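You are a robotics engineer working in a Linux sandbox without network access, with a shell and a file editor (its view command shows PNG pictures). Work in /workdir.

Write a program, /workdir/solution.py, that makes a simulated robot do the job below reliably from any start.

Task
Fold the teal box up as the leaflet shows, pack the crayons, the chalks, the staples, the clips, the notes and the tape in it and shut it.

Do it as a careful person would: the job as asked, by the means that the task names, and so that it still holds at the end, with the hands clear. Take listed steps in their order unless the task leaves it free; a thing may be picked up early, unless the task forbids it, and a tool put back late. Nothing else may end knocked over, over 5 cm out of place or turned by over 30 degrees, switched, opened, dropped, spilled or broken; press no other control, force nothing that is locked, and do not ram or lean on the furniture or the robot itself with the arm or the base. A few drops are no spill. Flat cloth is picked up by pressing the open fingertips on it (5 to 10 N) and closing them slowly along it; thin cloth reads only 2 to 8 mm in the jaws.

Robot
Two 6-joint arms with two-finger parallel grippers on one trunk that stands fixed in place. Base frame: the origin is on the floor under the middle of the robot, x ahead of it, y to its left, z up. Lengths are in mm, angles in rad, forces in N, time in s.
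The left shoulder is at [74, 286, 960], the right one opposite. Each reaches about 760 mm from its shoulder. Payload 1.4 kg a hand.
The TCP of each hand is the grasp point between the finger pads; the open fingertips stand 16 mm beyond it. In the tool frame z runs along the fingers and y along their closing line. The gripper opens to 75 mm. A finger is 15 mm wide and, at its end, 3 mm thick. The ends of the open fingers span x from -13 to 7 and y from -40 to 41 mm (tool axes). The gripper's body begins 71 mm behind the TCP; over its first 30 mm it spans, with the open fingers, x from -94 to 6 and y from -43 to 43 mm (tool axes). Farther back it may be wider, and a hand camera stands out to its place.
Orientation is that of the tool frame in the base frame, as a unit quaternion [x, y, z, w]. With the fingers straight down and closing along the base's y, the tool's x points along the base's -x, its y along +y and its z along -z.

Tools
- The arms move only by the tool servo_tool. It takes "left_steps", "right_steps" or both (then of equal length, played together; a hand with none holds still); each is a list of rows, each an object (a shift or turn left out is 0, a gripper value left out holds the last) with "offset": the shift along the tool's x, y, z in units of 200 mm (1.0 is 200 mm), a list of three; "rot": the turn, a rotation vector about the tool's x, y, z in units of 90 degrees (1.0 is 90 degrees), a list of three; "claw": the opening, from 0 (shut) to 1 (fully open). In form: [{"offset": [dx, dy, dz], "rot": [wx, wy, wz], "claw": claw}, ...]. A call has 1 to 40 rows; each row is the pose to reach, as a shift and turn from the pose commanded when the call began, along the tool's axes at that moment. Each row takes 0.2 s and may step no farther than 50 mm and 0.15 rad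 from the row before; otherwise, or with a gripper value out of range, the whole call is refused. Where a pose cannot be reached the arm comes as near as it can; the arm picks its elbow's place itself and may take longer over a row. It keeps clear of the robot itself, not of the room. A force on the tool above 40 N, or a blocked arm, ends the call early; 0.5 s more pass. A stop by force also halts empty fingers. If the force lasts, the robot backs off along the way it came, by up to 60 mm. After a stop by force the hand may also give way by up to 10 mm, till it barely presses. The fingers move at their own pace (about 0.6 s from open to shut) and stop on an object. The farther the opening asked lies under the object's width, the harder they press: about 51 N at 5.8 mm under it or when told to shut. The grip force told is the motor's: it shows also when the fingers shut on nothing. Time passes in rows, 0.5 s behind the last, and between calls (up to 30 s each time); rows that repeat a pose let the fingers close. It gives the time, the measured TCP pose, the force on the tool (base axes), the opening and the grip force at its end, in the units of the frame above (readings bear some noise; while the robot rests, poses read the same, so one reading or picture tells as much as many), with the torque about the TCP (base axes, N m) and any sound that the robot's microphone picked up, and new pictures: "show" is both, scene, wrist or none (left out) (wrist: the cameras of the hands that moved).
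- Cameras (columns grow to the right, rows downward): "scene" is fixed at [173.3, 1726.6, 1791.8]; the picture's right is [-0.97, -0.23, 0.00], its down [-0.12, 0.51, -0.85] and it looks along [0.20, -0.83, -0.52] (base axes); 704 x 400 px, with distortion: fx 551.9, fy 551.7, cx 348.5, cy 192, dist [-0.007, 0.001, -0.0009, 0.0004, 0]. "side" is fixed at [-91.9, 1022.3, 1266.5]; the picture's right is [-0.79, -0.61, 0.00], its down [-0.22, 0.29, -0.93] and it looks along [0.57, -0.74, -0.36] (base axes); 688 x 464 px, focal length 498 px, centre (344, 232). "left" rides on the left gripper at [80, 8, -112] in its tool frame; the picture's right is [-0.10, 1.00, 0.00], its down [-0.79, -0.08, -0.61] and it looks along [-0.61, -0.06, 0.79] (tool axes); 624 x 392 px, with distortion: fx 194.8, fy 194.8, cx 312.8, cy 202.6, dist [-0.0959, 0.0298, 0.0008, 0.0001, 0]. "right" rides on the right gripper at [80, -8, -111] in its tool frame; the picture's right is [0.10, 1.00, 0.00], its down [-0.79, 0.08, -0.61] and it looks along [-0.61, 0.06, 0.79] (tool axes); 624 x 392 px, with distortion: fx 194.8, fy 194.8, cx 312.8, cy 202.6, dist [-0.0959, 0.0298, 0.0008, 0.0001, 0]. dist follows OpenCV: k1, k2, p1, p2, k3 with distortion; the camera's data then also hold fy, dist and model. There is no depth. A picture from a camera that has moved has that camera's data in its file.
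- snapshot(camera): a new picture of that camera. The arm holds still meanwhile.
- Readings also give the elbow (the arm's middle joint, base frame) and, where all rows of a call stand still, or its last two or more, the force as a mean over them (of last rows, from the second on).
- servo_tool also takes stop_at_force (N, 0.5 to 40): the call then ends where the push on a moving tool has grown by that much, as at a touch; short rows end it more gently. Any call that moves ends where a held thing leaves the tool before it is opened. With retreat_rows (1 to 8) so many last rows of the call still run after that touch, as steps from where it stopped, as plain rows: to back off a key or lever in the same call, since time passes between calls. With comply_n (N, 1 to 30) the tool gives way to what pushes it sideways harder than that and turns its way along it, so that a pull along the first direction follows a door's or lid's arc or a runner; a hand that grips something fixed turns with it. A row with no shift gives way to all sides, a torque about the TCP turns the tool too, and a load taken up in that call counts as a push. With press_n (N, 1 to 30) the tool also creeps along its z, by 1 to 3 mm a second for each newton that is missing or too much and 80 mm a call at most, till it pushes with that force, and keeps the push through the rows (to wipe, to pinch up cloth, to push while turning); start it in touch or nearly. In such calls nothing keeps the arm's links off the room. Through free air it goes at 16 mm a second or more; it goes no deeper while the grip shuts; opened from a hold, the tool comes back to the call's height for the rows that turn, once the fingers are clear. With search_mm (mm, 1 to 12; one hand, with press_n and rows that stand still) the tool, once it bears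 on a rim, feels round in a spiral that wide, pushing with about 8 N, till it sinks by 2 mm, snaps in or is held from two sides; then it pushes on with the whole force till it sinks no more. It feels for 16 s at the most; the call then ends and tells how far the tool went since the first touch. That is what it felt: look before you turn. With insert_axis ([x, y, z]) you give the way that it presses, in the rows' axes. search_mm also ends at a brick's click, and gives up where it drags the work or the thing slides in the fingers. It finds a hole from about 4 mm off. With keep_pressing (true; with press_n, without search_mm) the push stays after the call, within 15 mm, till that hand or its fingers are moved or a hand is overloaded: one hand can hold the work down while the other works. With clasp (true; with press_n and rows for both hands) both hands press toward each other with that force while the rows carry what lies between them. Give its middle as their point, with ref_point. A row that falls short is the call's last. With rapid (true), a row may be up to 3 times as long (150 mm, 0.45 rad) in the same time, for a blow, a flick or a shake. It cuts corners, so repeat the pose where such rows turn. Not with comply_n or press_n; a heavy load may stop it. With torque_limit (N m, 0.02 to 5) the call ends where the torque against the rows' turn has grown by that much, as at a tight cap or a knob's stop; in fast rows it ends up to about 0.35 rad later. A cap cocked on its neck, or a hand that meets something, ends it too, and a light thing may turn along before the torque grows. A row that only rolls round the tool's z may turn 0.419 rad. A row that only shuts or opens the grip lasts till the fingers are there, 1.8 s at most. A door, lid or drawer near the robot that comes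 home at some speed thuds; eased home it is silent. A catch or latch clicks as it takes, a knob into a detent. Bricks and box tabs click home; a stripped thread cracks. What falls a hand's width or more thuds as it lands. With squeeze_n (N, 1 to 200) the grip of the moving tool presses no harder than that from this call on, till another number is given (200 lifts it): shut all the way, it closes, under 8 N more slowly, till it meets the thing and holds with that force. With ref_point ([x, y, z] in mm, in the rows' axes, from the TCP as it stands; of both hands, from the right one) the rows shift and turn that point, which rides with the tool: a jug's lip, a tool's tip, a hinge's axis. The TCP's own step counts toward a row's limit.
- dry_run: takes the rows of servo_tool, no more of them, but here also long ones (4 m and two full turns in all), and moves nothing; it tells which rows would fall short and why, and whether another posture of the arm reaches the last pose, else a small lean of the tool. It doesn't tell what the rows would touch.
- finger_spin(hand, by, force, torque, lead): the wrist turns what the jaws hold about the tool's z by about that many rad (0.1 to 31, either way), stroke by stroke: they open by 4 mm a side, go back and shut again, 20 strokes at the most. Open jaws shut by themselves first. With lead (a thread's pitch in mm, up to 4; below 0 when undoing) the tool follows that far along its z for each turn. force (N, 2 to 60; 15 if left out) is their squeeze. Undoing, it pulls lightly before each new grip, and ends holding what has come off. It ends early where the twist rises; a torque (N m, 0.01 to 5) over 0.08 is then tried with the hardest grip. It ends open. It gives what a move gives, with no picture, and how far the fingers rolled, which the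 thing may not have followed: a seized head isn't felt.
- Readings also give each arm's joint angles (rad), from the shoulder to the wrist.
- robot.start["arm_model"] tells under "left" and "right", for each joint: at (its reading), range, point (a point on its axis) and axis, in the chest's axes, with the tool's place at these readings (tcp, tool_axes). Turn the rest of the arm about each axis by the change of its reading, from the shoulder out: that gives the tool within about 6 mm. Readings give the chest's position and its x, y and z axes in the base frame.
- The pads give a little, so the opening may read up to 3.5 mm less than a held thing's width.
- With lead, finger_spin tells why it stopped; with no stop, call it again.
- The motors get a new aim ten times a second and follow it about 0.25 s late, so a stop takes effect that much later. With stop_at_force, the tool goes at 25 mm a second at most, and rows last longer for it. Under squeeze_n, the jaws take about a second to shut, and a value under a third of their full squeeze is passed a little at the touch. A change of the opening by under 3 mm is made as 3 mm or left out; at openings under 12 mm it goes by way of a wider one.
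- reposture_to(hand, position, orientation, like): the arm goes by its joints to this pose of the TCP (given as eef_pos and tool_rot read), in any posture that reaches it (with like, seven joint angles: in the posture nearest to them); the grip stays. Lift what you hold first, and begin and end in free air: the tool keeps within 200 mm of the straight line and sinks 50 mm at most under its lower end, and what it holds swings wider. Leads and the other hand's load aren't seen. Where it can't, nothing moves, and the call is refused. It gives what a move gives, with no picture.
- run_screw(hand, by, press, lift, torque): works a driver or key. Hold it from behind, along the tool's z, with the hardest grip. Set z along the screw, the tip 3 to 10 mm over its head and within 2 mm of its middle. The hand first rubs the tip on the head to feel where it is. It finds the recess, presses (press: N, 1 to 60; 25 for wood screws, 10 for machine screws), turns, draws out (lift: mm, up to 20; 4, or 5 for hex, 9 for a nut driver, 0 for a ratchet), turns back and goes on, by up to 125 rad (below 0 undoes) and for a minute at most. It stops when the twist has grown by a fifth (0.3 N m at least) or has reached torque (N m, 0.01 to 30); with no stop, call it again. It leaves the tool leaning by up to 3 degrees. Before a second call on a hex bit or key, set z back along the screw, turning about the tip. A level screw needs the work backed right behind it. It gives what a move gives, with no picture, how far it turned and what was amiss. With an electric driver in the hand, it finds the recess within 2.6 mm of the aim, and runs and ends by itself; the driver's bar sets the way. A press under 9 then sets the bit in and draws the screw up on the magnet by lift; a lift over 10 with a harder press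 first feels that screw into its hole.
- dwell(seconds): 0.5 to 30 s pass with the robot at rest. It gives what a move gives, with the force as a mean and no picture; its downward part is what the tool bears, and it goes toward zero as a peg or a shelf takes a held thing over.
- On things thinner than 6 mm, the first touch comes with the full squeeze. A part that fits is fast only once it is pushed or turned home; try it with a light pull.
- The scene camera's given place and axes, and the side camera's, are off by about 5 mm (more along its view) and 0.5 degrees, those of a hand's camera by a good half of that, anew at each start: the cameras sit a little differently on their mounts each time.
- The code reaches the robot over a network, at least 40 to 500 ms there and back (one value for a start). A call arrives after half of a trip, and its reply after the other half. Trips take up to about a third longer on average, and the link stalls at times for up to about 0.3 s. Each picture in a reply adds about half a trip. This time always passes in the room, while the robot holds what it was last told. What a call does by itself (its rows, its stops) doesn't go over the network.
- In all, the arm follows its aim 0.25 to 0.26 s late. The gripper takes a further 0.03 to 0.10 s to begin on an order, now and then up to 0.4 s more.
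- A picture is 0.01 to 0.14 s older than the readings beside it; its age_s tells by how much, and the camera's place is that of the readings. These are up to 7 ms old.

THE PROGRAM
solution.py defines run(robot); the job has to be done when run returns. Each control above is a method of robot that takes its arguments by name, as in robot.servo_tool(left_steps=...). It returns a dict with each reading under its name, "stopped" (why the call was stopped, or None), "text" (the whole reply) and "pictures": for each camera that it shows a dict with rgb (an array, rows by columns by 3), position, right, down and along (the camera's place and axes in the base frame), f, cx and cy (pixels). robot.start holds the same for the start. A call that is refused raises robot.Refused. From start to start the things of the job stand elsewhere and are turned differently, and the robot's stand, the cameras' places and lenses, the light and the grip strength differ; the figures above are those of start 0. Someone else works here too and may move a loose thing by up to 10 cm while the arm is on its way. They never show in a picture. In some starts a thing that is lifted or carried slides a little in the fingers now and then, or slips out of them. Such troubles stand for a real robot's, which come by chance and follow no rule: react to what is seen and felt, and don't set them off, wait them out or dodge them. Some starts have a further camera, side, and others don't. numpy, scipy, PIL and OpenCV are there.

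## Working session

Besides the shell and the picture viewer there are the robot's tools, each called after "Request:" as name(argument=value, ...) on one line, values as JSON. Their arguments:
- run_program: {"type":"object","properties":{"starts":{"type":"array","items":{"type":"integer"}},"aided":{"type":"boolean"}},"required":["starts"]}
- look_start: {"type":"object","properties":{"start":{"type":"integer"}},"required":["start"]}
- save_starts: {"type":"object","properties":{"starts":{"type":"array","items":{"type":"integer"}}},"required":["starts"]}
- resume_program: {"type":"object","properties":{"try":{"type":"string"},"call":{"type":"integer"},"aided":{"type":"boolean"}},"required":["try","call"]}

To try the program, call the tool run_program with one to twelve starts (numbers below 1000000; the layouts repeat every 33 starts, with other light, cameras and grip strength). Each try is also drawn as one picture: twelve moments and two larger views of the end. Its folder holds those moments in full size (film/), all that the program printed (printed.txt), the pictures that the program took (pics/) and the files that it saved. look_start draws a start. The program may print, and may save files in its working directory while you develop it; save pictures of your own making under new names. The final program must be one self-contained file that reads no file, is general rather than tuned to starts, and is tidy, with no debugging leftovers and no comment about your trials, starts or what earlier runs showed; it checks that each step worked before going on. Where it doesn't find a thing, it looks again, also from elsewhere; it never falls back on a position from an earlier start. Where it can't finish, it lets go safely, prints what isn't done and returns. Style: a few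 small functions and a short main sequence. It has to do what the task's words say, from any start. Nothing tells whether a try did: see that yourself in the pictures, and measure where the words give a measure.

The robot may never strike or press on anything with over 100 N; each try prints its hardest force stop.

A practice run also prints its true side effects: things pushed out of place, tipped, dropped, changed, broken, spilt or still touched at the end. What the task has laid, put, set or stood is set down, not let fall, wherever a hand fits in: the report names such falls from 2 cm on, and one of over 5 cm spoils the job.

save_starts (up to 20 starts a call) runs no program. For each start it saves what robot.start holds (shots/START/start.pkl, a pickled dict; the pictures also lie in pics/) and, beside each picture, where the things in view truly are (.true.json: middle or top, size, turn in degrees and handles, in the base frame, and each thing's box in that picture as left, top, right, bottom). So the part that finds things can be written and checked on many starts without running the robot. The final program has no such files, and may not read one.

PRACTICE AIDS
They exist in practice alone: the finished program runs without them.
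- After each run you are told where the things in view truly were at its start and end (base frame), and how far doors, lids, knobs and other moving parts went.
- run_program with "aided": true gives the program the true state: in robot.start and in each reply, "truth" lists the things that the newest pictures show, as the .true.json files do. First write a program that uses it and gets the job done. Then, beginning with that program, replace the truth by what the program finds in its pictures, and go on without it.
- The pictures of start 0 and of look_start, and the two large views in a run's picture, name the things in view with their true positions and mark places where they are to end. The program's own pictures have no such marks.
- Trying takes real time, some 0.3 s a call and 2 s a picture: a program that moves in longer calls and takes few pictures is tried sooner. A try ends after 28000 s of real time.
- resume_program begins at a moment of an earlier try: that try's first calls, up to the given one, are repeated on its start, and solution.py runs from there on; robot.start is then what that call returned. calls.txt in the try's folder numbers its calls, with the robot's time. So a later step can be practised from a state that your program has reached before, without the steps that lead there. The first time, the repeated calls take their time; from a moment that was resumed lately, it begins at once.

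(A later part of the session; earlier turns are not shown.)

Request:
run_program(starts=[75,16,59,4,47,21,22,23,27,29,32,96], aided=true)

```text
start 75: the program ran to its end; ended at 1001 s after 413 calls; force stops 0; side effects: none; picture: runs/097_start75/film.png
truly, at the start (base frame, mm): teal box middle [516.0, 316.0, 741.0], turned 43.0 degrees; crayons middle [716.0, -165.0, 761.0], turned -170.0 degrees; teal box inside top [515.0, 317.0, 743.0], turned 43.0 degrees; chalks middle [607.0, -184.0, 761.0], turned -170.0 degrees; staples middle [701.0, -79.0, 760.0], turned -170.0 degrees; clips middle [592.0, -97.0, 761.0], turned -170.0 degrees; notes middle [686.0, 8.0, 761.0], turned -170.0 degrees; tape middle [577.0, -11.0, 761.0], turned -170.0 degrees; teal box left side middle [422.0, 227.0, 741.0], turned to 0.0 degrees (shut 90.0, open 0.0); teal box left back ear middle [356.0, 297.0, 741.0], turned to 0.0 degrees (shut 90.0, open 0.0); teal box left front ear middle [490.0, 155.0, 741.0], turned to -0.0 degrees (shut 90.0, open 0.0); teal box left lid wing middle [298.0, 373.0, 741.0], turned to 0.0 degrees (shut 90.0, open 0.0); teal box back wall middle [450.0, 386.0, 741.0], turned to -0.0 degrees (shut 90.0, open 0.0); teal box front wall middle [583.0, 246.0, 741.0], turned to -0.0 degrees (shut 90.0, open 0.0); teal box wall top middle [600.0, 227.0, 741.0], turned to -0.0 degrees (shut 90.0, open 0.0); yellow t-shirt middle [502.0, -696.0, 766.0], its own corners (two of the hem, then the upper outer ends) [[520.0, -704.0, 741.0], [486.0, -645.0, 741.0], [464.0, -609.0, 745.0], [568.0, -769.0, 741.0]], the middle of its top edge [502.0, -581.0, 741.0], 24% lying open
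truly, at the end (base frame, mm): teal box middle [433.0, 246.0, 742.0], turned 151.0 degrees; crayons middle [716.0, -165.0, 761.0], turned -170.0 degrees; teal box inside top [432.0, 244.0, 743.0], turned 151.0 degrees; chalks middle [607.0, -184.0, 761.0], turned -170.0 degrees; staples middle [701.0, -79.0, 760.0], turned -170.0 degrees; clips middle [592.0, -97.0, 761.0], turned -170.0 degrees; notes middle [686.0, 8.0, 761.0], turned -170.0 degrees; tape middle [577.0, -11.0, 761.0], turned -170.0 degrees; teal box wall top middle [467.0, 308.0, 787.0], turned to 86.6 degrees (shut 90.0, open 0.0); teal box inner wall middle [465.0, 305.0, 765.0], turned to 92.5 degrees (shut 90.0, open 0.0); teal box front wall middle [469.0, 311.0, 764.0], turned to 89.4 degrees (shut 90.0, open 0.0); teal box left front ear middle [535.0, 271.0, 763.0], turned to 89.6 degrees (shut 90.0, open 0.0); teal box right front ear middle [399.0, 345.0, 763.0], turned to 89.6 degrees (shut 90.0, open 0.0); teal box left side middle [526.0, 195.0, 764.0], turned to 91.6 degrees (shut 90.0, open 0.0); teal box right side middle [340.0, 297.0, 764.0], turned to 91.6 degrees (shut 90.0, open 0.0); teal box back wall middle [387.0, 161.0, 742.0], turned to -0.2 degrees (shut 90.0, open 0.0)
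truly, parts that move: teal box left side turns from 90 (shut) to 0 (open) degrees: 0 at the start, 0 to 162.3 on the way, 91.6 at the end; teal box left back ear turns from 90 (shut) to 0 (open) degrees: 0 at the start, -78.7 to 0 on the way, -44.5 at the end; teal box left front ear turns from 90 (shut) to 0 (open) degrees: -0 at the start, -78.2 to 169.5 on the way, 89.6 at the end; teal box left lid wing turns from 90 (shut) to 0 (open) degrees: 0 at the start, 0 to 0.8 on the way, 0.8 at the end; teal box back wall turns from 90 (shut) to 0 (open) degrees: -0 at the start, -1.1 to 1.1 on the way, -0.2 at the end; teal box front wall turns from 90 (shut) to 0 (open) degrees: -0 at the start, -1.8 to 91.4 on the way, 89.4 at the end; teal box wall top turns from 90 (shut) to 0 (open) degrees: -0 at the start, -0.1 to 98.6 on the way, 86.6 at the end; teal box right side turns from 90 (shut) to 0 (open) degrees: 0 at the start, 0 to 162.3 on the way, 91.6 at the end
abort at 2
get_beari:46 fold_side:207 fold_fron:332 lock_wall:413 930s stops 1 BAD 0
== 413 lock_wall

start 16: the program ran to its end; ended at 801 s after 352 calls; force stops 0; side effects: none; picture: runs/097_start16/film.png
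truly, at the start (base frame, mm): teal box middle [395.0, 244.0, 741.0], turned -108.0 degrees; crayons middle [424.0, -251.0, 761.0], turned 164.0 degrees; teal box inside top [396.0, 244.0, 743.0], turned -108.0 degrees; chalks middle [318.0, -221.0, 761.0], turned 164.0 degrees; staples middle [448.0, -167.0, 760.0], turned 164.0 degrees; clips middle [342.0, -136.0, 761.0], turned 164.0 degrees; notes middle [472.0, -82.0, 761.0], turned 164.0 degrees; tape middle [367.0, -52.0, 761.0], turned 164.0 degrees; teal box right side middle [354.0, 121.0, 741.0], turned to 0.0 degrees (shut 90.0, open 0.0); teal box right front ear middle [260.0, 153.0, 741.0], turned to -0.0 degrees (shut 90.0, open 0.0); teal box right back ear middle [445.0, 92.0, 741.0], turned to 0.0 degrees (shut 90.0, open 0.0); teal box front wall middle [303.0, 274.0, 741.0], turned to -0.0 degrees (shut 90.0, open 0.0); teal box back wall middle [486.0, 214.0, 741.0], turned to -0.0 degrees (shut 90.0, open 0.0); teal box wall top middle [278.0, 283.0, 741.0], turned to -0.0 degrees (shut 90.0, open 0.0); order board middle [395.0, -151.0, 746.0], turned 164.0 degrees; teal box inner wall middle [254.0, 291.0, 741.0], turned to 0.0 degrees (shut 90.0, open 0.0)
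truly, at the end (base frame, mm): teal box middle [391.0, 328.0, 742.0], turned -170.0 degrees; crayons middle [424.0, -251.0, 761.0], turned 164.0 degrees; teal box inside top [391.0, 326.0, 743.0], turned -170.0 degrees; chalks middle [318.0, -221.0, 761.0], turned 164.0 degrees; staples middle [448.0, -167.0, 760.0], turned 164.0 degrees; clips middle [342.0, -136.0, 761.0], turned 164.0 degrees; notes middle [472.0, -82.0, 761.0], turned 164.0 degrees; tape middle [367.0, -52.0, 761.0], turned 164.0 degrees; teal box wall top middle [379.0, 398.0, 787.0], turned to 88.9 degrees (shut 90.0, open 0.0); teal box inner wall middle [379.0, 394.0, 765.0], turned to 90.2 degrees (shut 90.0, open 0.0); teal box front wall middle [378.0, 401.0, 764.0], turned to 89.4 degrees (shut 90.0, open 0.0); teal box right front ear middle [302.0, 384.0, 763.0], turned to 89.6 degrees (shut 90.0, open 0.0); teal box left front ear middle [455.0, 411.0, 763.0], turned to 89.6 degrees (shut 90.0, open 0.0); teal box right side middle [287.0, 310.0, 764.0], turned to 91.6 degrees (shut 90.0, open 0.0); teal box left side middle [495.0, 346.0, 764.0], turned to 91.6 degrees (shut 90.0, open 0.0); teal box back wall middle [408.0, 233.0, 742.0], turned to -0.1 degrees (shut 90.0, open 0.0)
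truly, parts that move: teal box right side turns from 90 (shut) to 0 (open) degrees: 0 at the start, 0 to 159 on the way, 91.6 at the end; teal box right front ear turns from 90 (shut) to 0 (open) degrees: -0 at the start, -67.3 to 169.8 on the way, 89.6 at the end; teal box right back ear turns from 90 (shut) to 0 (open) degrees: 0 at the start, -67.7 to 0.1 on the way, -34.9 at the end; teal box front wall turns from 90 (shut) to 0 (open) degrees: -0 at the start, -0 to 91.4 on the way, 89.4 at the end; teal box back wall turns from 90 (shut) to 0 (open) degrees: -0 at the start, -1.1 to 0.5 on the way, -0.1 at the end; teal box wall top turns from 90 (shut) to 0 (open) degrees: -0 at the start, -0 to 98.8 on the way, 88.9 at the end; teal box inner wall turns from 90 (shut) to 0 (open) degrees: 0 at the start, 0 to 110.5 on the way, 90.2 at the end; teal box left side turns from 90 (shut) to 0 (open) degrees: 0 at the start, 0 to 153.8 on the way, 91.6 at the end
abort at 3
get_beari:46 fold_side:157 fold_fron:285 lock_wall:352 762s stops 0 BAD 0
== 352 lock_wall

start 59: the program ran to its end; ended at 845 s after 399 calls; force stops 1, the hardest at 40 N; side effects: none; picture: runs/097_start59/film.png
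truly, at the start (base frame, mm): teal box middle [360.0, 302.0, 741.0], turned -96.0 degrees; crayons middle [345.0, 12.0, 761.0], turned -7.0 degrees; teal box inside top [362.0, 302.0, 743.0], turned -96.0 degrees; chalks middle [454.0, -2.0, 761.0], turned -7.0 degrees; staples middle [334.0, -75.0, 760.0], turned -7.0 degrees; clips middle [443.0, -89.0, 761.0], turned -7.0 degrees; notes middle [323.0, -163.0, 761.0], turned -7.0 degrees; tape middle [432.0, -177.0, 761.0], turned -7.0 degrees; order board middle [388.0, -82.0, 746.0], turned -7.0 degrees; teal box right front ear middle [249.0, 183.0, 741.0], turned to -0.0 degrees (shut 90.0, open 0.0); teal box right side middle [348.0, 173.0, 741.0], turned to 0.0 degrees (shut 90.0, open 0.0); teal box front wall middle [264.0, 311.0, 741.0], turned to -0.0 degrees (shut 90.0, open 0.0); teal box wall top middle [238.0, 314.0, 741.0], turned to -0.0 degrees (shut 90.0, open 0.0); teal box inner wall middle [213.0, 316.0, 741.0], turned to -0.0 degrees (shut 90.0, open 0.0); teal box right back ear middle [443.0, 164.0, 741.0], turned to 0.0 degrees (shut 90.0, open 0.0); teal box back wall middle [456.0, 293.0, 741.0], turned to -0.0 degrees (shut 90.0, open 0.0)
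truly, at the end (base frame, mm): teal box middle [408.0, 323.0, 742.0], turned -141.0 degrees; crayons middle [345.0, 12.0, 761.0], turned -7.0 degrees; teal box inside top [410.0, 321.0, 743.0], turned -141.0 degrees; chalks middle [454.0, -2.0, 761.0], turned -7.0 degrees; staples middle [334.0, -75.0, 760.0], turned -7.0 degrees; clips middle [443.0, -89.0, 761.0], turned -7.0 degrees; notes middle [323.0, -163.0, 761.0], turned -7.0 degrees; tape middle [432.0, -177.0, 761.0], turned -7.0 degrees; teal box wall top middle [364.0, 378.0, 787.0], turned to 90.3 degrees (shut 90.0, open 0.0); teal box inner wall middle [366.0, 375.0, 764.0], turned to 88.8 degrees (shut 90.0, open 0.0); teal box front wall middle [362.0, 381.0, 764.0], turned to 89.4 degrees (shut 90.0, open 0.0); teal box right front ear middle [304.0, 330.0, 763.0], turned to 89.6 degrees (shut 90.0, open 0.0); teal box left front ear middle [425.0, 426.0, 763.0], turned to 89.6 degrees (shut 90.0, open 0.0); teal box right side middle [326.0, 257.0, 764.0], turned to 91.7 degrees (shut 90.0, open 0.0); teal box left side middle [491.0, 389.0, 764.0], turned to 91.7 degrees (shut 90.0, open 0.0); teal box back wall middle [469.0, 247.0, 742.0], turned to -0.2 degrees (shut 90.0, open 0.0)
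truly, parts that move: teal box right front ear turns from 90 (shut) to 0 (open) degrees: -0 at the start, -78.8 to 166 on the way, 89.6 at the end; teal box right side turns from 90 (shut) to 0 (open) degrees: 0 at the start, 0 to 162.9 on the way, 91.7 at the end; teal box front wall turns from 90 (shut) to 0 (open) degrees: -0 at the start, -0 to 91.4 on the way, 89.4 at the end; teal box wall top turns from 90 (shut) to 0 (open) degrees: -0 at the start, -0 to 98.5 on the way, 90.3 at the end; teal box inner wall turns from 90 (shut) to 0 (open) degrees: -0 at the start, -0 to 109.8 on the way, 88.8 at the end; teal box right back ear turns from 90 (shut) to 0 (open) degrees: 0 at the start, -78.8 to 0.1 on the way, -44.7 at the end; teal box back wall turns from 90 (shut) to 0 (open) degrees: -0 at the start, -1.1 to 0.2 on the way, -0.2 at the end; teal box left side turns from 90 (shut) to 0 (open) degrees: 0 at the start, 0 to 159.4 on the way, 91.7 at the end
abort at 2
get_beari:46 fold_side:204 fold_fron:319 lock_wall:399 839s stops 3 BAD 0
== 399 lock_wall

start 4: the program ran to its end; ended at 903 s after 418 calls; force stops 0; side effects: none; picture: runs/097_start4/film.png
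truly, at the start (base frame, mm): teal box middle [342.0, 160.0, 741.0], turned 15.0 degrees; crayons middle [503.0, -194.0, 761.0], turned -133.0 degrees; teal box inside top [341.0, 162.0, 743.0], turned 15.0 degrees; chalks middle [428.0, -274.0, 761.0], turned -133.0 degrees; staples middle [439.0, -134.0, 760.0], turned -133.0 degrees; clips middle [364.0, -214.0, 761.0], turned -133.0 degrees; notes middle [375.0, -74.0, 761.0], turned -133.0 degrees; tape middle [300.0, -154.0, 761.0], turned -133.0 degrees; teal box front wall middle [366.0, 67.0, 741.0], turned to -0.0 degrees (shut 90.0, open 0.0); teal box wall top middle [373.0, 42.0, 741.0], turned to -0.0 degrees (shut 90.0, open 0.0); teal box left side middle [217.0, 128.0, 741.0], turned to 0.0 degrees (shut 90.0, open 0.0); teal box left front ear middle [242.0, 32.0, 741.0], turned to -0.0 degrees (shut 90.0, open 0.0); teal box inner wall middle [379.0, 17.0, 741.0], turned to -0.0 degrees (shut 90.0, open 0.0); teal box back wall middle [317.0, 254.0, 741.0], turned to -0.0 degrees (shut 90.0, open 0.0); teal box left back ear middle [193.0, 221.0, 741.0], turned to 0.0 degrees (shut 90.0, open 0.0); teal box right side middle [467.0, 193.0, 741.0], turned to 0.0 degrees (shut 90.0, open 0.0)
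truly, at the end (base frame, mm): teal box middle [384.0, 323.0, 742.0], turned -174.0 degrees; crayons middle [503.0, -194.0, 761.0], turned -133.0 degrees; teal box inside top [384.0, 321.0, 743.0], turned -174.0 degrees; chalks middle [428.0, -274.0, 761.0], turned -133.0 degrees; staples middle [439.0, -134.0, 760.0], turned -133.0 degrees; clips middle [364.0, -214.0, 761.0], turned -133.0 degrees; notes middle [375.0, -74.0, 761.0], turned -133.0 degrees; tape middle [300.0, -154.0, 761.0], turned -133.0 degrees; teal box wall top middle [377.0, 393.0, 787.0], turned to 88.1 degrees (shut 90.0, open 0.0); teal box inner wall middle [377.0, 390.0, 765.0], turned to 91.0 degrees (shut 90.0, open 0.0); teal box front wall middle [377.0, 397.0, 764.0], turned to 89.4 degrees (shut 90.0, open 0.0); teal box left front ear middle [454.0, 401.0, 763.0], turned to 89.6 degrees (shut 90.0, open 0.0); teal box right front ear middle [300.0, 386.0, 763.0], turned to 89.6 degrees (shut 90.0, open 0.0); teal box left side middle [489.0, 333.0, 764.0], turned to 91.7 degrees (shut 90.0, open 0.0); teal box right side middle [279.0, 312.0, 764.0], turned to 91.7 degrees (shut 90.0, open 0.0); teal box back wall middle [394.0, 226.0, 742.0], turned to -0.1 degrees (shut 90.0, open 0.0)
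truly, parts that move: teal box front wall turns from 90 (shut) to 0 (open) degrees: -0 at the start, -0 to 91.4 on the way, 89.4 at the end; teal box wall top turns from 90 (shut) to 0 (open) degrees: -0 at the start, -0 to 98.4 on the way, 88.1 at the end; teal box left side turns from 90 (shut) to 0 (open) degrees: 0 at the start, 0 to 162.5 on the way, 91.7 at the end; teal box left front ear turns from 90 (shut) to 0 (open) degrees: -0 at the start, -78.8 to 172 on the way, 89.6 at the end; teal box inner wall turns from 90 (shut) to 0 (open) degrees: -0 at the start, -0 to 109.9 on the way, 91 at the end; teal box back wall turns from 90 (shut) to 0 (open) degrees: -0 at the start, -1.1 to 0.2 on the way, -0.1 at the end; teal box left back ear turns from 90 (shut) to 0 (open) degrees: 0 at the start, -78.8 to 0.4 on the way, -44.7 at the end; teal box right side turns from 90 (shut) to 0 (open) degrees: 0 at the start, 0 to 162.6 on the way, 91.7 at the end
abort at 2
get_beari:46 fold_side:246 fold_fron:351 lock_wall:418 852s stops 0 BAD 1
== 418 lock_wall

start 47: the program ran to its end; ended at 997 s after 474 calls; force stops 0; side effects: pack flap is still touched; picture: runs/097_start47/film.png
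truly, at the start (base frame, mm): teal box middle [318.0, 139.0, 741.0], turned 28.0 degrees; crayons middle [392.0, -322.0, 761.0], turned 177.0 degrees; teal box inside top [317.0, 141.0, 743.0], turned 28.0 degrees; chalks middle [282.0, -316.0, 761.0], turned 177.0 degrees; staples middle [397.0, -234.0, 760.0], turned 177.0 degrees; clips middle [287.0, -228.0, 761.0], turned 177.0 degrees; notes middle [402.0, -146.0, 761.0], turned 177.0 degrees; tape middle [292.0, -140.0, 761.0], turned 177.0 degrees; teal box left front ear middle [252.0, -10.0, 741.0], turned to -0.0 degrees (shut 90.0, open 0.0); teal box left side middle [204.0, 78.0, 741.0], turned to 0.0 degrees (shut 90.0, open 0.0); teal box front wall middle [364.0, 54.0, 741.0], turned to -0.0 degrees (shut 90.0, open 0.0); teal box wall top middle [376.0, 31.0, 741.0], turned to -0.0 degrees (shut 90.0, open 0.0); teal box inner wall middle [388.0, 9.0, 741.0], turned to -0.0 degrees (shut 90.0, open 0.0); order board middle [342.0, -231.0, 746.0], turned 177.0 degrees; teal box left back ear middle [159.0, 162.0, 741.0], turned to 0.0 degrees (shut 90.0, open 0.0); teal box back wall middle [272.0, 224.0, 741.0], turned to -0.0 degrees (shut 90.0, open 0.0)
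truly, at the end (base frame, mm): teal box middle [440.0, 193.0, 759.0], turned 117.0 degrees; crayons middle [392.0, -322.0, 761.0], turned 177.0 degrees; teal box inside top [439.0, 192.0, 761.0], turned 117.0 degrees; chalks middle [282.0, -316.0, 761.0], turned 177.0 degrees; staples middle [397.0, -234.0, 760.0], turned 177.0 degrees; clips middle [287.0, -228.0, 761.0], turned 177.0 degrees; notes middle [402.0, -146.0, 761.0], turned 177.0 degrees; tape middle [292.0, -140.0, 761.0], turned 177.0 degrees; teal box left back ear middle [423.0, 46.0, 802.0], turned to -44.5 degrees (shut 90.0, open 0.0); teal box left side middle [492.0, 101.0, 781.0], turned to 91.9 degrees (shut 90.0, open 0.0); teal box back wall middle [357.0, 151.0, 784.0], turned to 6.9 degrees (shut 90.0, open 0.0); teal box left lid wing middle [332.0, 5.0, 820.0], turned to 0.1 degrees (shut 90.0, open 0.0); teal box lid middle [281.0, 113.0, 819.0], turned to 2.5 degrees (shut 90.0, open 0.0); teal box left front ear middle [537.0, 155.0, 764.0], turned to 98.8 degrees (shut 90.0, open 0.0); teal box lid flap middle [209.0, 77.0, 853.0], turned to 0.3 degrees (shut 90.0, open 0.0); teal box right back ear middle [312.0, 267.0, 802.0], turned to -44.8 degrees (shut 90.0, open 0.0)
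truly, parts that move: teal box left front ear turns from 90 (shut) to 0 (open) degrees: -0 at the start, -78.8 to 171.7 on the way, 98.8 at the end; teal box left side turns from 90 (shut) to 0 (open) degrees: 0 at the start, 0 to 162.9 on the way, 91.9 at the end; teal box front wall turns from 90 (shut) to 0 (open) degrees: -0 at the start, -0 to 55.8 on the way, 25.1 at the end; teal box wall top turns from 90 (shut) to 0 (open) degrees: -0 at the start, -0 to 1.4 on the way, 1 at the end; teal box inner wall turns from 90 (shut) to 0 (open) degrees: -0 at the start, -0 to 1.4 on the way, 1.1 at the end; teal box left back ear turns from 90 (shut) to 0 (open) degrees: 0 at the start, -78.8 to 0.2 on the way, -44.5 at the end; teal box back wall turns from 90 (shut) to 0 (open) degrees: -0 at the start, -15.1 to 27.1 on the way, 6.9 at the end; teal box right front ear turns from 90 (shut) to 0 (open) degrees: -0 at the start, -78.8 to 172 on the way, 98.2 at the end
abort at 4
get_beari:46 fold_side:248 968s stops 0 BAD 29
sol.Failed: the box was lost from sight

start 21: the program ran to its end; ended at 1286 s after 564 calls; force stops 1, the hardest at 40 N; side effects: none; picture: runs/097_start21/film.png
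truly, at the start (base frame, mm): teal box middle [435.0, 138.0, 741.0], turned -99.0 degrees; crayons middle [475.0, -75.0, 761.0], turned -4.0 degrees; teal box inside top [437.0, 137.0, 743.0], turned -99.0 degrees; chalks middle [585.0, -82.0, 761.0], turned -4.0 degrees; staples middle [469.0, -162.0, 760.0], turned -4.0 degrees; clips middle [579.0, -170.0, 761.0], turned -4.0 degrees; notes middle [463.0, -250.0, 761.0], turned -4.0 degrees; tape middle [573.0, -257.0, 761.0], turned -4.0 degrees; teal box inner wall middle [289.0, 161.0, 741.0], turned to 0.0 degrees (shut 90.0, open 0.0); teal box right front ear middle [316.0, 26.0, 741.0], turned to -0.0 degrees (shut 90.0, open 0.0); teal box wall top middle [314.0, 157.0, 741.0], turned to -0.0 degrees (shut 90.0, open 0.0); teal box front wall middle [340.0, 153.0, 741.0], turned to -0.0 degrees (shut 90.0, open 0.0); teal box right side middle [414.0, 10.0, 741.0], turned to 0.0 degrees (shut 90.0, open 0.0); teal box left front ear middle [358.0, 281.0, 741.0], turned to -0.0 degrees (shut 90.0, open 0.0); teal box left side middle [456.0, 265.0, 741.0], turned to 0.0 degrees (shut 90.0, open 0.0); teal box right back ear middle [509.0, -5.0, 741.0], turned to 0.0 degrees (shut 90.0, open 0.0)
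truly, at the end (base frame, mm): teal box middle [301.0, 202.0, 741.0], turned 176.0 degrees; crayons middle [475.0, -75.0, 761.0], turned -4.0 degrees; teal box inside top [301.0, 200.0, 743.0], turned 176.0 degrees; chalks middle [585.0, -82.0, 761.0], turned -4.0 degrees; staples middle [469.0, -162.0, 760.0], turned -4.0 degrees; clips middle [579.0, -170.0, 761.0], turned -4.0 degrees; notes middle [463.0, -250.0, 761.0], turned -4.0 degrees; tape middle [573.0, -258.0, 761.0], turned -4.0 degrees; teal box inner wall middle [307.0, 283.0, 796.0], turned to 37.3 degrees (shut 90.0, open 0.0); teal box wall top middle [308.0, 302.0, 781.0], turned to 57.1 degrees (shut 90.0, open 0.0); teal box right side middle [196.0, 209.0, 764.0], turned to 91.6 degrees (shut 90.0, open 0.0); teal box left side middle [407.0, 195.0, 764.0], turned to 91.6 degrees (shut 90.0, open 0.0); teal box front wall middle [307.0, 290.0, 759.0], turned to 52.5 degrees (shut 90.0, open 0.0); teal box back wall middle [295.0, 106.0, 742.0], turned to 0.0 degrees (shut 90.0, open 0.0); teal box right front ear middle [229.0, 278.0, 763.0], turned to 89.3 degrees (shut 90.0, open 0.0); teal box left front ear middle [383.0, 268.0, 763.0], turned to 89.2 degrees (shut 90.0, open 0.0)
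truly, parts that move: teal box inner wall turns from 90 (shut) to 0 (open) degrees: 0 at the start, 0 to 67.5 on the way, 37.3 at the end; teal box right front ear turns from 90 (shut) to 0 (open) degrees: -0 at the start, -78.8 to 172 on the way, 89.3 at the end; teal box wall top turns from 90 (shut) to 0 (open) degrees: -0 at the start, -0 to 98.7 on the way, 57.1 at the end; teal box front wall turns from 90 (shut) to 0 (open) degrees: -0 at the start, -0 to 91.2 on the way, 52.5 at the end; teal box right side turns from 90 (shut) to 0 (open) degrees: 0 at the start, 0 to 162.6 on the way, 91.6 at the end; teal box left front ear turns from 90 (shut) to 0 (open) degrees: -0 at the start, -78.8 to 164.2 on the way, 89.2 at the end; teal box left side turns from 90 (shut) to 0 (open) degrees: 0 at the start, 0 to 162.7 on the way, 91.6 at the end; teal box right back ear turns from 90 (shut) to 0 (open) degrees: 0 at the start, -78.8 to 0.3 on the way, -44.5 at the end
abort at 4
get_beari:46 fold_side:200 fold_fron:270 1203s stops 9 BAD 2
sol.Failed: the front wall would not lock

start 22: the program ran to its end; ended at 838 s after 361 calls; force stops 0; side effects: none; picture: runs/097_start22/film.png
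truly, at the start (base frame, mm): teal box middle [448.0, 127.0, 741.0], turned -117.0 degrees; crayons middle [419.0, -326.0, 761.0], turned 109.0 degrees; teal box inside top [450.0, 126.0, 743.0], turned -117.0 degrees; chalks middle [384.0, -222.0, 761.0], turned 109.0 degrees; staples middle [503.0, -298.0, 760.0], turned 109.0 degrees; clips middle [467.0, -194.0, 761.0], turned 109.0 degrees; notes middle [586.0, -269.0, 761.0], turned 109.0 degrees; tape middle [550.0, -165.0, 761.0], turned 109.0 degrees; teal box right front ear middle [301.0, 57.0, 741.0], turned to -0.0 degrees (shut 90.0, open 0.0); teal box right side middle [390.0, 12.0, 741.0], turned to 0.0 degrees (shut 90.0, open 0.0); teal box wall top middle [339.0, 183.0, 741.0], turned to -0.0 degrees (shut 90.0, open 0.0); teal box front wall middle [362.0, 171.0, 741.0], turned to -0.0 degrees (shut 90.0, open 0.0); teal box inner wall middle [316.0, 194.0, 741.0], turned to -0.0 degrees (shut 90.0, open 0.0); teal box right back ear middle [476.0, -31.0, 741.0], turned to 0.0 degrees (shut 90.0, open 0.0); teal box back wall middle [535.0, 83.0, 741.0], turned to -0.0 degrees (shut 90.0, open 0.0); order board middle [485.0, -246.0, 746.0], turned 109.0 degrees
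truly, at the end (base frame, mm): teal box middle [393.0, 244.0, 742.0], turned 169.0 degrees; crayons middle [419.0, -326.0, 761.0], turned 109.0 degrees; teal box inside top [392.0, 242.0, 743.0], turned 169.0 degrees; chalks middle [384.0, -222.0, 761.0], turned 109.0 degrees; staples middle [503.0, -298.0, 760.0], turned 109.0 degrees; clips middle [467.0, -194.0, 761.0], turned 109.0 degrees; notes middle [586.0, -269.0, 761.0], turned 109.0 degrees; tape middle [550.0, -165.0, 761.0], turned 109.0 degrees; teal box wall top middle [407.0, 313.0, 787.0], turned to 88.6 degrees (shut 90.0, open 0.0); teal box inner wall middle [406.0, 310.0, 765.0], turned to 90.5 degrees (shut 90.0, open 0.0); teal box front wall middle [407.0, 317.0, 764.0], turned to 89.4 degrees (shut 90.0, open 0.0); teal box right front ear middle [331.0, 328.0, 763.0], turned to 89.6 degrees (shut 90.0, open 0.0); teal box left front ear middle [482.0, 298.0, 763.0], turned to 89.6 degrees (shut 90.0, open 0.0); teal box right side middle [289.0, 264.0, 764.0], turned to 91.7 degrees (shut 90.0, open 0.0); teal box left side middle [497.0, 223.0, 764.0], turned to 91.7 degrees (shut 90.0, open 0.0); teal box back wall middle [374.0, 149.0, 742.0], turned to -0.3 degrees (shut 90.0, open 0.0)
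truly, parts that move: teal box right front ear turns from 90 (shut) to 0 (open) degrees: -0 at the start, -78.8 to 172 on the way, 89.6 at the end; teal box right side turns from 90 (shut) to 0 (open) degrees: 0 at the start, 0 to 162.6 on the way, 91.7 at the end; teal box wall top turns from 90 (shut) to 0 (open) degrees: -0 at the start, -0 to 98.7 on the way, 88.6 at the end; teal box front wall turns from 90 (shut) to 0 (open) degrees: -0 at the start, -0 to 91.4 on the way, 89.4 at the end; teal box inner wall turns from 90 (shut) to 0 (open) degrees: -0 at the start, -0 to 110 on the way, 90.5 at the end; teal box right back ear turns from 90 (shut) to 0 (open) degrees: 0 at the start, -78.8 to 0.4 on the way, -44.9 at the end; teal box back wall turns from 90 (shut) to 0 (open) degrees: -0 at the start, -1.1 to 0.2 on the way, -0.3 at the end; teal box left side turns from 90 (shut) to 0 (open) degrees: 0 at the start, 0 to 162.6 on the way, 91.7 at the end
abort at 2
get_beari:46 fold_side:200 fold_fron:292 lock_wall:361 791s stops 0 BAD 0
== 361 lock_wall

start 23: the program ran to its end; ended at 945 s after 410 calls; force stops 0; side effects: none; picture: runs/097_start23/film.png
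truly, at the start (base frame, mm): teal box middle [334.0, 74.0, 741.0], turned -91.0 degrees; crayons middle [527.0, -373.0, 761.0], turned 170.0 degrees; teal box inside top [336.0, 74.0, 743.0], turned -91.0 degrees; chalks middle [419.0, -354.0, 761.0], turned 170.0 degrees; staples middle [542.0, -286.0, 760.0], turned 170.0 degrees; clips middle [434.0, -267.0, 761.0], turned 170.0 degrees; notes middle [558.0, -200.0, 761.0], turned 170.0 degrees; tape middle [449.0, -181.0, 761.0], turned 170.0 degrees; teal box right front ear middle [233.0, -53.0, 741.0], turned to -0.0 degrees (shut 90.0, open 0.0); teal box right side middle [332.0, -55.0, 741.0], turned to 0.0 degrees (shut 90.0, open 0.0); teal box front wall middle [238.0, 76.0, 741.0], turned to -0.0 degrees (shut 90.0, open 0.0); teal box wall top middle [212.0, 76.0, 741.0], turned to -0.0 degrees (shut 90.0, open 0.0); teal box inner wall middle [186.0, 76.0, 741.0], turned to -0.0 degrees (shut 90.0, open 0.0); teal box right back ear middle [428.0, -57.0, 741.0], turned to 0.0 degrees (shut 90.0, open 0.0); teal box back wall middle [431.0, 72.0, 741.0], turned to -0.0 degrees (shut 90.0, open 0.0); teal box left front ear middle [237.0, 205.0, 741.0], turned to -0.0 degrees (shut 90.0, open 0.0)
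truly, at the end (base frame, mm): teal box middle [371.0, 224.0, 742.0], turned -166.0 degrees; crayons middle [527.0, -373.0, 761.0], turned 170.0 degrees; teal box inside top [371.0, 222.0, 743.0], turned -166.0 degrees; chalks middle [419.0, -354.0, 761.0], turned 170.0 degrees; staples middle [542.0, -286.0, 760.0], turned 170.0 degrees; clips middle [434.0, -267.0, 761.0], turned 170.0 degrees; notes middle [558.0, -200.0, 761.0], turned 170.0 degrees; tape middle [449.0, -181.0, 761.0], turned 170.0 degrees; teal box wall top middle [353.0, 293.0, 787.0], turned to 89.6 degrees (shut 90.0, open 0.0); teal box inner wall middle [354.0, 289.0, 764.0], turned to 89.5 degrees (shut 90.0, open 0.0); teal box front wall middle [352.0, 296.0, 764.0], turned to 89.4 degrees (shut 90.0, open 0.0); teal box right front ear middle [278.0, 273.0, 763.0], turned to 89.6 degrees (shut 90.0, open 0.0); teal box left front ear middle [428.0, 312.0, 763.0], turned to 89.6 degrees (shut 90.0, open 0.0); teal box right side middle [268.0, 198.0, 764.0], turned to 91.6 degrees (shut 90.0, open 0.0); teal box left side middle [473.0, 251.0, 764.0], turned to 91.6 degrees (shut 90.0, open 0.0); teal box back wall middle [395.0, 130.0, 742.0], turned to -0.1 degrees (shut 90.0, open 0.0)
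truly, parts that move: teal box right front ear turns from 90 (shut) to 0 (open) degrees: -0 at the start, -78.8 to 172 on the way, 89.6 at the end; teal box right side turns from 90 (shut) to 0 (open) degrees: 0 at the start, 0 to 162.8 on the way, 91.6 at the end; teal box front wall turns from 90 (shut) to 0 (open) degrees: -0 at the start, -0 to 91.4 on the way, 89.4 at the end; teal box wall top turns from 90 (shut) to 0 (open) degrees: -0 at the start, -0 to 98.6 on the way, 89.6 at the end; teal box inner wall turns from 90 (shut) to 0 (open) degrees: -0 at the start, -0.1 to 110.3 on the way, 89.5 at the end; teal box right back ear turns from 90 (shut) to 0 (open) degrees: 0 at the start, -78.8 to 0.3 on the way, -44.8 at the end; teal box back wall turns from 90 (shut) to 0 (open) degrees: -0 at the start, -1.2 to 0.4 on the way, -0.1 at the end; teal box left front ear turns from 90 (shut) to 0 (open) degrees: -0 at the start, -78.8 to 172 on the way, 89.6 at the end
abort at 2
get_beari:46 fold_side:208 fold_fron:334 lock_wall:410 953s stops 0 BAD 1
== 410 lock_wall

start 27: the program ran to its end; ended at 834 s after 357 calls; force stops 0; side effects: none; picture: runs/097_start27/film.png
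truly, at the start (base frame, mm): teal box middle [323.0, 250.0, 741.0], turned -85.0 degrees; crayons middle [481.0, -75.0, 761.0], turned -62.0 degrees; teal box inside top [325.0, 250.0, 743.0], turned -85.0 degrees; chalks middle [533.0, -172.0, 761.0], turned -62.0 degrees; staples middle [403.0, -116.0, 760.0], turned -62.0 degrees; clips middle [455.0, -213.0, 761.0], turned -62.0 degrees; notes middle [326.0, -157.0, 761.0], turned -62.0 degrees; tape middle [377.0, -254.0, 761.0], turned -62.0 degrees; order board middle [429.0, -165.0, 746.0], turned -62.0 degrees; teal box right front ear middle [235.0, 113.0, 741.0], turned to -0.0 degrees (shut 90.0, open 0.0); teal box right side middle [334.0, 121.0, 741.0], turned to 0.0 degrees (shut 90.0, open 0.0); teal box front wall middle [227.0, 242.0, 741.0], turned to -0.0 degrees (shut 90.0, open 0.0); teal box wall top middle [201.0, 239.0, 741.0], turned to -0.0 degrees (shut 90.0, open 0.0); teal box inner wall middle [176.0, 237.0, 741.0], turned to -0.0 degrees (shut 90.0, open 0.0); teal box right back ear middle [430.0, 130.0, 741.0], turned to 0.0 degrees (shut 90.0, open 0.0); teal box back wall middle [420.0, 258.0, 741.0], turned to -0.0 degrees (shut 90.0, open 0.0)
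truly, at the end (base frame, mm): teal box middle [387.0, 312.0, 742.0], turned -175.0 degrees; crayons middle [481.0, -75.0, 761.0], turned -62.0 degrees; teal box inside top [387.0, 310.0, 743.0], turned -175.0 degrees; chalks middle [533.0, -172.0, 761.0], turned -62.0 degrees; staples middle [403.0, -116.0, 760.0], turned -62.0 degrees; clips middle [455.0, -213.0, 761.0], turned -62.0 degrees; notes middle [326.0, -157.0, 761.0], turned -62.0 degrees; tape middle [377.0, -254.0, 761.0], turned -62.0 degrees; teal box wall top middle [381.0, 382.0, 787.0], turned to 88.5 degrees (shut 90.0, open 0.0); teal box inner wall middle [381.0, 378.0, 765.0], turned to 90.6 degrees (shut 90.0, open 0.0); teal box front wall middle [380.0, 386.0, 764.0], turned to 89.4 degrees (shut 90.0, open 0.0); teal box right front ear middle [304.0, 375.0, 763.0], turned to 89.6 degrees (shut 90.0, open 0.0); teal box left front ear middle [458.0, 389.0, 763.0], turned to 89.6 degrees (shut 90.0, open 0.0); teal box right side middle [281.0, 302.0, 764.0], turned to 91.7 degrees (shut 90.0, open 0.0); teal box left side middle [492.0, 321.0, 764.0], turned to 91.7 degrees (shut 90.0, open 0.0); teal box back wall middle [395.0, 215.0, 742.0], turned to -0.3 degrees (shut 90.0, open 0.0)
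truly, parts that move: teal box right front ear turns from 90 (shut) to 0 (open) degrees: -0 at the start, -60 to 172 on the way, 89.6 at the end; teal box right side turns from 90 (shut) to 0 (open) degrees: 0 at the start, 0 to 156.2 on the way, 91.7 at the end; teal box front wall turns from 90 (shut) to 0 (open) degrees: -0 at the start, -0 to 91.4 on the way, 89.4 at the end; teal box wall top turns from 90 (shut) to 0 (open) degrees: -0 at the start, -0.1 to 98.6 on the way, 88.5 at the end; teal box inner wall turns from 90 (shut) to 0 (open) degrees: -0 at the start, -0 to 109.9 on the way, 90.6 at the end; teal box right back ear turns from 90 (shut) to 0 (open) degrees: 0 at the start, -60.5 to 0.1 on the way, -33.4 at the end; teal box back wall turns from 90 (shut) to 0 (open) degrees: -0 at the start, -1.1 to 0.2 on the way, -0.3 at the end; teal box lid turns from 90 (shut) to 0 (open) degrees: -0 at the start, -0.1 to -0 on the way, -0 at the end
abort at 2
get_beari:46 fold_side:189 fold_fron:291 lock_wall:357 834s stops 1 BAD 5
== 357 lock_wall

start 29: the program ran to its end; ended at 866 s after 382 calls; force stops 0; side effects: none; picture: runs/097_start29/film.png
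truly, at the start (base frame, mm): teal box middle [499.0, 203.0, 741.0], turned 33.0 degrees; crayons middle [514.0, -168.0, 761.0], turned -11.0 degrees; teal box inside top [498.0, 204.0, 743.0], turned 33.0 degrees; chalks middle [622.0, -189.0, 761.0], turned -11.0 degrees; staples middle [497.0, -254.0, 760.0], turned -11.0 degrees; clips middle [605.0, -275.0, 761.0], turned -11.0 degrees; notes middle [480.0, -341.0, 761.0], turned -11.0 degrees; tape middle [588.0, -361.0, 761.0], turned -11.0 degrees; teal box left side middle [390.0, 133.0, 741.0], turned to 0.0 degrees (shut 90.0, open 0.0); teal box left back ear middle [339.0, 214.0, 741.0], turned to 0.0 degrees (shut 90.0, open 0.0); teal box left front ear middle [444.0, 50.0, 741.0], turned to -0.0 degrees (shut 90.0, open 0.0); teal box left lid wing middle [296.0, 299.0, 741.0], turned to 0.0 degrees (shut 90.0, open 0.0); order board middle [551.0, -265.0, 746.0], turned -11.0 degrees; teal box back wall middle [447.0, 284.0, 741.0], turned to -0.0 degrees (shut 90.0, open 0.0); teal box front wall middle [551.0, 121.0, 741.0], turned to -0.0 degrees (shut 90.0, open 0.0); teal box wall top middle [565.0, 100.0, 741.0], turned to -0.0 degrees (shut 90.0, open 0.0)
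truly, at the end (base frame, mm): teal box middle [377.0, 202.0, 742.0], turned -178.0 degrees; crayons middle [514.0, -168.0, 761.0], turned -11.0 degrees; teal box inside top [377.0, 200.0, 743.0], turned -178.0 degrees; chalks middle [622.0, -189.0, 761.0], turned -11.0 degrees; staples middle [497.0, -254.0, 760.0], turned -11.0 degrees; clips middle [605.0, -275.0, 761.0], turned -11.0 degrees; notes middle [480.0, -341.0, 761.0], turned -11.0 degrees; tape middle [588.0, -361.0, 761.0], turned -11.0 degrees; teal box wall top middle [375.0, 273.0, 787.0], turned to 86.7 degrees (shut 90.0, open 0.0); teal box inner wall middle [375.0, 269.0, 765.0], turned to 92.4 degrees (shut 90.0, open 0.0); teal box front wall middle [375.0, 276.0, 764.0], turned to 89.4 degrees (shut 90.0, open 0.0); teal box right front ear middle [298.0, 271.0, 763.0], turned to 89.6 degrees (shut 90.0, open 0.0); teal box left front ear middle [452.0, 275.0, 763.0], turned to 89.6 degrees (shut 90.0, open 0.0); teal box right side middle [271.0, 199.0, 764.0], turned to 91.6 degrees (shut 90.0, open 0.0); teal box left side middle [483.0, 205.0, 764.0], turned to 91.6 degrees (shut 90.0, open 0.0); teal box back wall middle [380.0, 105.0, 742.0], turned to -0.3 degrees (shut 90.0, open 0.0)
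truly, parts that move: teal box left side turns from 90 (shut) to 0 (open) degrees: 0 at the start, 0 to 162.7 on the way, 91.6 at the end; teal box left back ear turns from 90 (shut) to 0 (open) degrees: 0 at the start, -78.8 to 0.2 on the way, -44.7 at the end; teal box left front ear turns from 90 (shut) to 0 (open) degrees: -0 at the start, -78.8 to 172 on the way, 89.6 at the end; teal box left lid wing turns from 90 (shut) to 0 (open) degrees: 0 at the start, 0 to 0 on the way, 0 at the end; teal box back wall turns from 90 (shut) to 0 (open) degrees: -0 at the start, -1.1 to 0.4 on the way, -0.3 at the end; teal box front wall turns from 90 (shut) to 0 (open) degrees: -0 at the start, -0 to 91.4 on the way, 89.4 at the end; teal box wall top turns from 90 (shut) to 0 (open) degrees: -0 at the start, -0 to 98.8 on the way, 86.7 at the end; teal box right side turns from 90 (shut) to 0 (open) degrees: 0 at the start, 0 to 162 on the way, 91.6 at the end
abort at 3
get_beari:46 fold_side:206 fold_fron:309 lock_wall:382 843s stops 0 BAD 0
== 382 lock_wall

start 32: the program ran to its end; ended at 890 s after 410 calls; force stops 1, the hardest at 40 N; side effects: none; picture: runs/097_start32/film.png
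truly, at the start (base frame, mm): teal box middle [366.0, 225.0, 741.0], turned -96.0 degrees; crayons middle [532.0, -212.0, 761.0], turned 173.0 degrees; teal box inside top [368.0, 225.0, 743.0], turned -96.0 degrees; chalks middle [423.0, -198.0, 761.0], turned 173.0 degrees; staples middle [543.0, -125.0, 760.0], turned 173.0 degrees; clips middle [434.0, -111.0, 761.0], turned 173.0 degrees; notes middle [554.0, -38.0, 761.0], turned 173.0 degrees; tape middle [445.0, -24.0, 761.0], turned 173.0 degrees; teal box right front ear middle [254.0, 107.0, 741.0], turned to -0.0 degrees (shut 90.0, open 0.0); teal box right side middle [352.0, 96.0, 741.0], turned to 0.0 degrees (shut 90.0, open 0.0); teal box front wall middle [270.0, 235.0, 741.0], turned to -0.0 degrees (shut 90.0, open 0.0); teal box wall top middle [244.0, 238.0, 741.0], turned to -0.0 degrees (shut 90.0, open 0.0); teal box inner wall middle [219.0, 241.0, 741.0], turned to -0.0 degrees (shut 90.0, open 0.0); teal box right back ear middle [448.0, 86.0, 741.0], turned to 0.0 degrees (shut 90.0, open 0.0); yellow t-shirt middle [352.0, -746.0, 766.0], its own corners (two of the hem, then the upper outer ends) [[370.0, -754.0, 741.0], [336.0, -695.0, 741.0], [314.0, -659.0, 745.0], [418.0, -819.0, 741.0]], the middle of its top edge [352.0, -631.0, 741.0], 24% lying open; teal box back wall middle [462.0, 214.0, 741.0], turned to -0.0 degrees (shut 90.0, open 0.0)
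truly, at the end (base frame, mm): teal box middle [341.0, 347.0, 742.0], turned -169.0 degrees; crayons middle [532.0, -212.0, 761.0], turned 173.0 degrees; teal box inside top [341.0, 346.0, 743.0], turned -169.0 degrees; chalks middle [423.0, -198.0, 761.0], turned 173.0 degrees; staples middle [543.0, -125.0, 760.0], turned 173.0 degrees; clips middle [434.0, -111.0, 761.0], turned 173.0 degrees; notes middle [554.0, -38.0, 761.0], turned 173.0 degrees; tape middle [445.0, -24.0, 761.0], turned 173.0 degrees; teal box wall top middle [327.0, 417.0, 787.0], turned to 87.1 degrees (shut 90.0, open 0.0); teal box inner wall middle [327.0, 413.0, 765.0], turned to 91.9 degrees (shut 90.0, open 0.0); teal box front wall middle [326.0, 420.0, 764.0], turned to 89.4 degrees (shut 90.0, open 0.0); teal box right front ear middle [251.0, 402.0, 763.0], turned to 89.6 degrees (shut 90.0, open 0.0); teal box left front ear middle [402.0, 432.0, 763.0], turned to 89.6 degrees (shut 90.0, open 0.0); teal box right side middle [237.0, 326.0, 764.0], turned to 91.7 degrees (shut 90.0, open 0.0); teal box left side middle [444.0, 368.0, 764.0], turned to 91.7 degrees (shut 90.0, open 0.0); teal box back wall middle [360.0, 252.0, 742.0], turned to -0.1 degrees (shut 90.0, open 0.0)
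truly, parts that move: teal box right front ear turns from 90 (shut) to 0 (open) degrees: -0 at the start, -78.8 to 172 on the way, 89.6 at the end; teal box right side turns from 90 (shut) to 0 (open) degrees: 0 at the start, 0 to 162.9 on the way, 91.7 at the end; teal box front wall turns from 90 (shut) to 0 (open) degrees: -0 at the start, -0 to 91.4 on the way, 89.4 at the end; teal box wall top turns from 90 (shut) to 0 (open) degrees: -0 at the start, -0 to 98.7 on the way, 87.1 at the end; teal box inner wall turns from 90 (shut) to 0 (open) degrees: -0 at the start, -0 to 111.9 on the way, 91.9 at the end; teal box right back ear turns from 90 (shut) to 0 (open) degrees: 0 at the start, -78.8 to 0.2 on the way, -45 at the end; teal box back wall turns from 90 (shut) to 0 (open) degrees: -0 at the start, -1.1 to 0.3 on the way, -0.1 at the end; teal box left side turns from 90 (shut) to 0 (open) degrees: 0 at the start, 0 to 160.6 on the way, 91.7 at the end
abort at 2
get_beari:46 fold_side:219 fold_fron:344 lock_wall:410 897s stops 2 BAD 0
== 410 lock_wall

start 96: the program ran to its end; ended at 917 s after 381 calls; force stops 0; side effects: none; picture: runs/097_start96/film.png
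truly, at the start (base frame, mm): teal box middle [443.0, 255.0, 741.0], turned -104.0 degrees; crayons middle [723.0, -59.0, 761.0], turned -105.0 degrees; teal box inside top [445.0, 254.0, 743.0], turned -104.0 degrees; chalks middle [694.0, -165.0, 761.0], turned -105.0 degrees; staples middle [638.0, -36.0, 760.0], turned -105.0 degrees; clips middle [609.0, -142.0, 761.0], turned -105.0 degrees; notes middle [553.0, -13.0, 761.0], turned -105.0 degrees; tape middle [524.0, -119.0, 761.0], turned -105.0 degrees; teal box right front ear middle [315.0, 154.0, 741.0], turned to -0.0 degrees (shut 90.0, open 0.0); teal box right side middle [411.0, 130.0, 741.0], turned to 0.0 degrees (shut 90.0, open 0.0); yellow t-shirt middle [452.0, -746.0, 766.0], its own corners (two of the hem, then the upper outer ends) [[470.0, -754.0, 741.0], [436.0, -695.0, 741.0], [414.0, -659.0, 745.0], [518.0, -819.0, 741.0]], the middle of its top edge [452.0, -631.0, 741.0], 24% lying open; teal box inner wall middle [300.0, 291.0, 741.0], turned to -0.0 degrees (shut 90.0, open 0.0); teal box wall top middle [324.0, 285.0, 741.0], turned to -0.0 degrees (shut 90.0, open 0.0); teal box front wall middle [349.0, 279.0, 741.0], turned to -0.0 degrees (shut 90.0, open 0.0); teal box right back ear middle [505.0, 106.0, 741.0], turned to 0.0 degrees (shut 90.0, open 0.0); teal box back wall middle [537.0, 231.0, 741.0], turned to -0.0 degrees (shut 90.0, open 0.0)
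truly, at the end (base frame, mm): teal box middle [386.0, 199.0, 742.0], turned 157.0 degrees; crayons middle [723.0, -59.0, 761.0], turned -105.0 degrees; teal box inside top [386.0, 197.0, 743.0], turned 157.0 degrees; chalks middle [694.0, -165.0, 761.0], turned -105.0 degrees; staples middle [638.0, -36.0, 760.0], turned -105.0 degrees; clips middle [609.0, -142.0, 761.0], turned -105.0 degrees; notes middle [553.0, -13.0, 761.0], turned -105.0 degrees; tape middle [524.0, -119.0, 761.0], turned -105.0 degrees; teal box wall top middle [414.0, 264.0, 787.0], turned to 87.3 degrees (shut 90.0, open 0.0); teal box inner wall middle [413.0, 261.0, 765.0], turned to 91.8 degrees (shut 90.0, open 0.0); teal box front wall middle [415.0, 267.0, 764.0], turned to 89.4 degrees (shut 90.0, open 0.0); teal box left front ear middle [485.0, 234.0, 763.0], turned to 89.6 degrees (shut 90.0, open 0.0); teal box right front ear middle [343.0, 294.0, 763.0], turned to 89.6 degrees (shut 90.0, open 0.0); teal box left side middle [484.0, 158.0, 764.0], turned to 91.6 degrees (shut 90.0, open 0.0); teal box right side middle [289.0, 240.0, 764.0], turned to 91.6 degrees (shut 90.0, open 0.0); teal box back wall middle [349.0, 110.0, 742.0], turned to -0.3 degrees (shut 90.0, open 0.0)
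truly, parts that move: teal box right front ear turns from 90 (shut) to 0 (open) degrees: -0 at the start, -66.2 to 168.5 on the way, 89.6 at the end; teal box right side turns from 90 (shut) to 0 (open) degrees: 0 at the start, 0 to 158.7 on the way, 91.6 at the end; teal box inner wall turns from 90 (shut) to 0 (open) degrees: -0 at the start, -0 to 109.6 on the way, 91.8 at the end; teal box wall top turns from 90 (shut) to 0 (open) degrees: -0 at the start, -0 to 93.3 on the way, 87.3 at the end; teal box front wall turns from 90 (shut) to 0 (open) degrees: -0 at the start, -0 to 91.4 on the way, 89.4 at the end; teal box right back ear turns from 90 (shut) to 0 (open) degrees: 0 at the start, -66.7 to 0.2 on the way, -34.6 at the end; teal box back wall turns from 90 (shut) to 0 (open) degrees: -0 at the start, -2.9 to 0.2 on the way, -0.3 at the end; teal box left side turns from 90 (shut) to 0 (open) degrees: 0 at the start, 0 to 162.5 on the way, 91.6 at the end
abort at 4
get_beari:46 fold_side:180 fold_fron:298 lock_wall:381 896s stops 2 BAD 0
== 381 lock_wall
```

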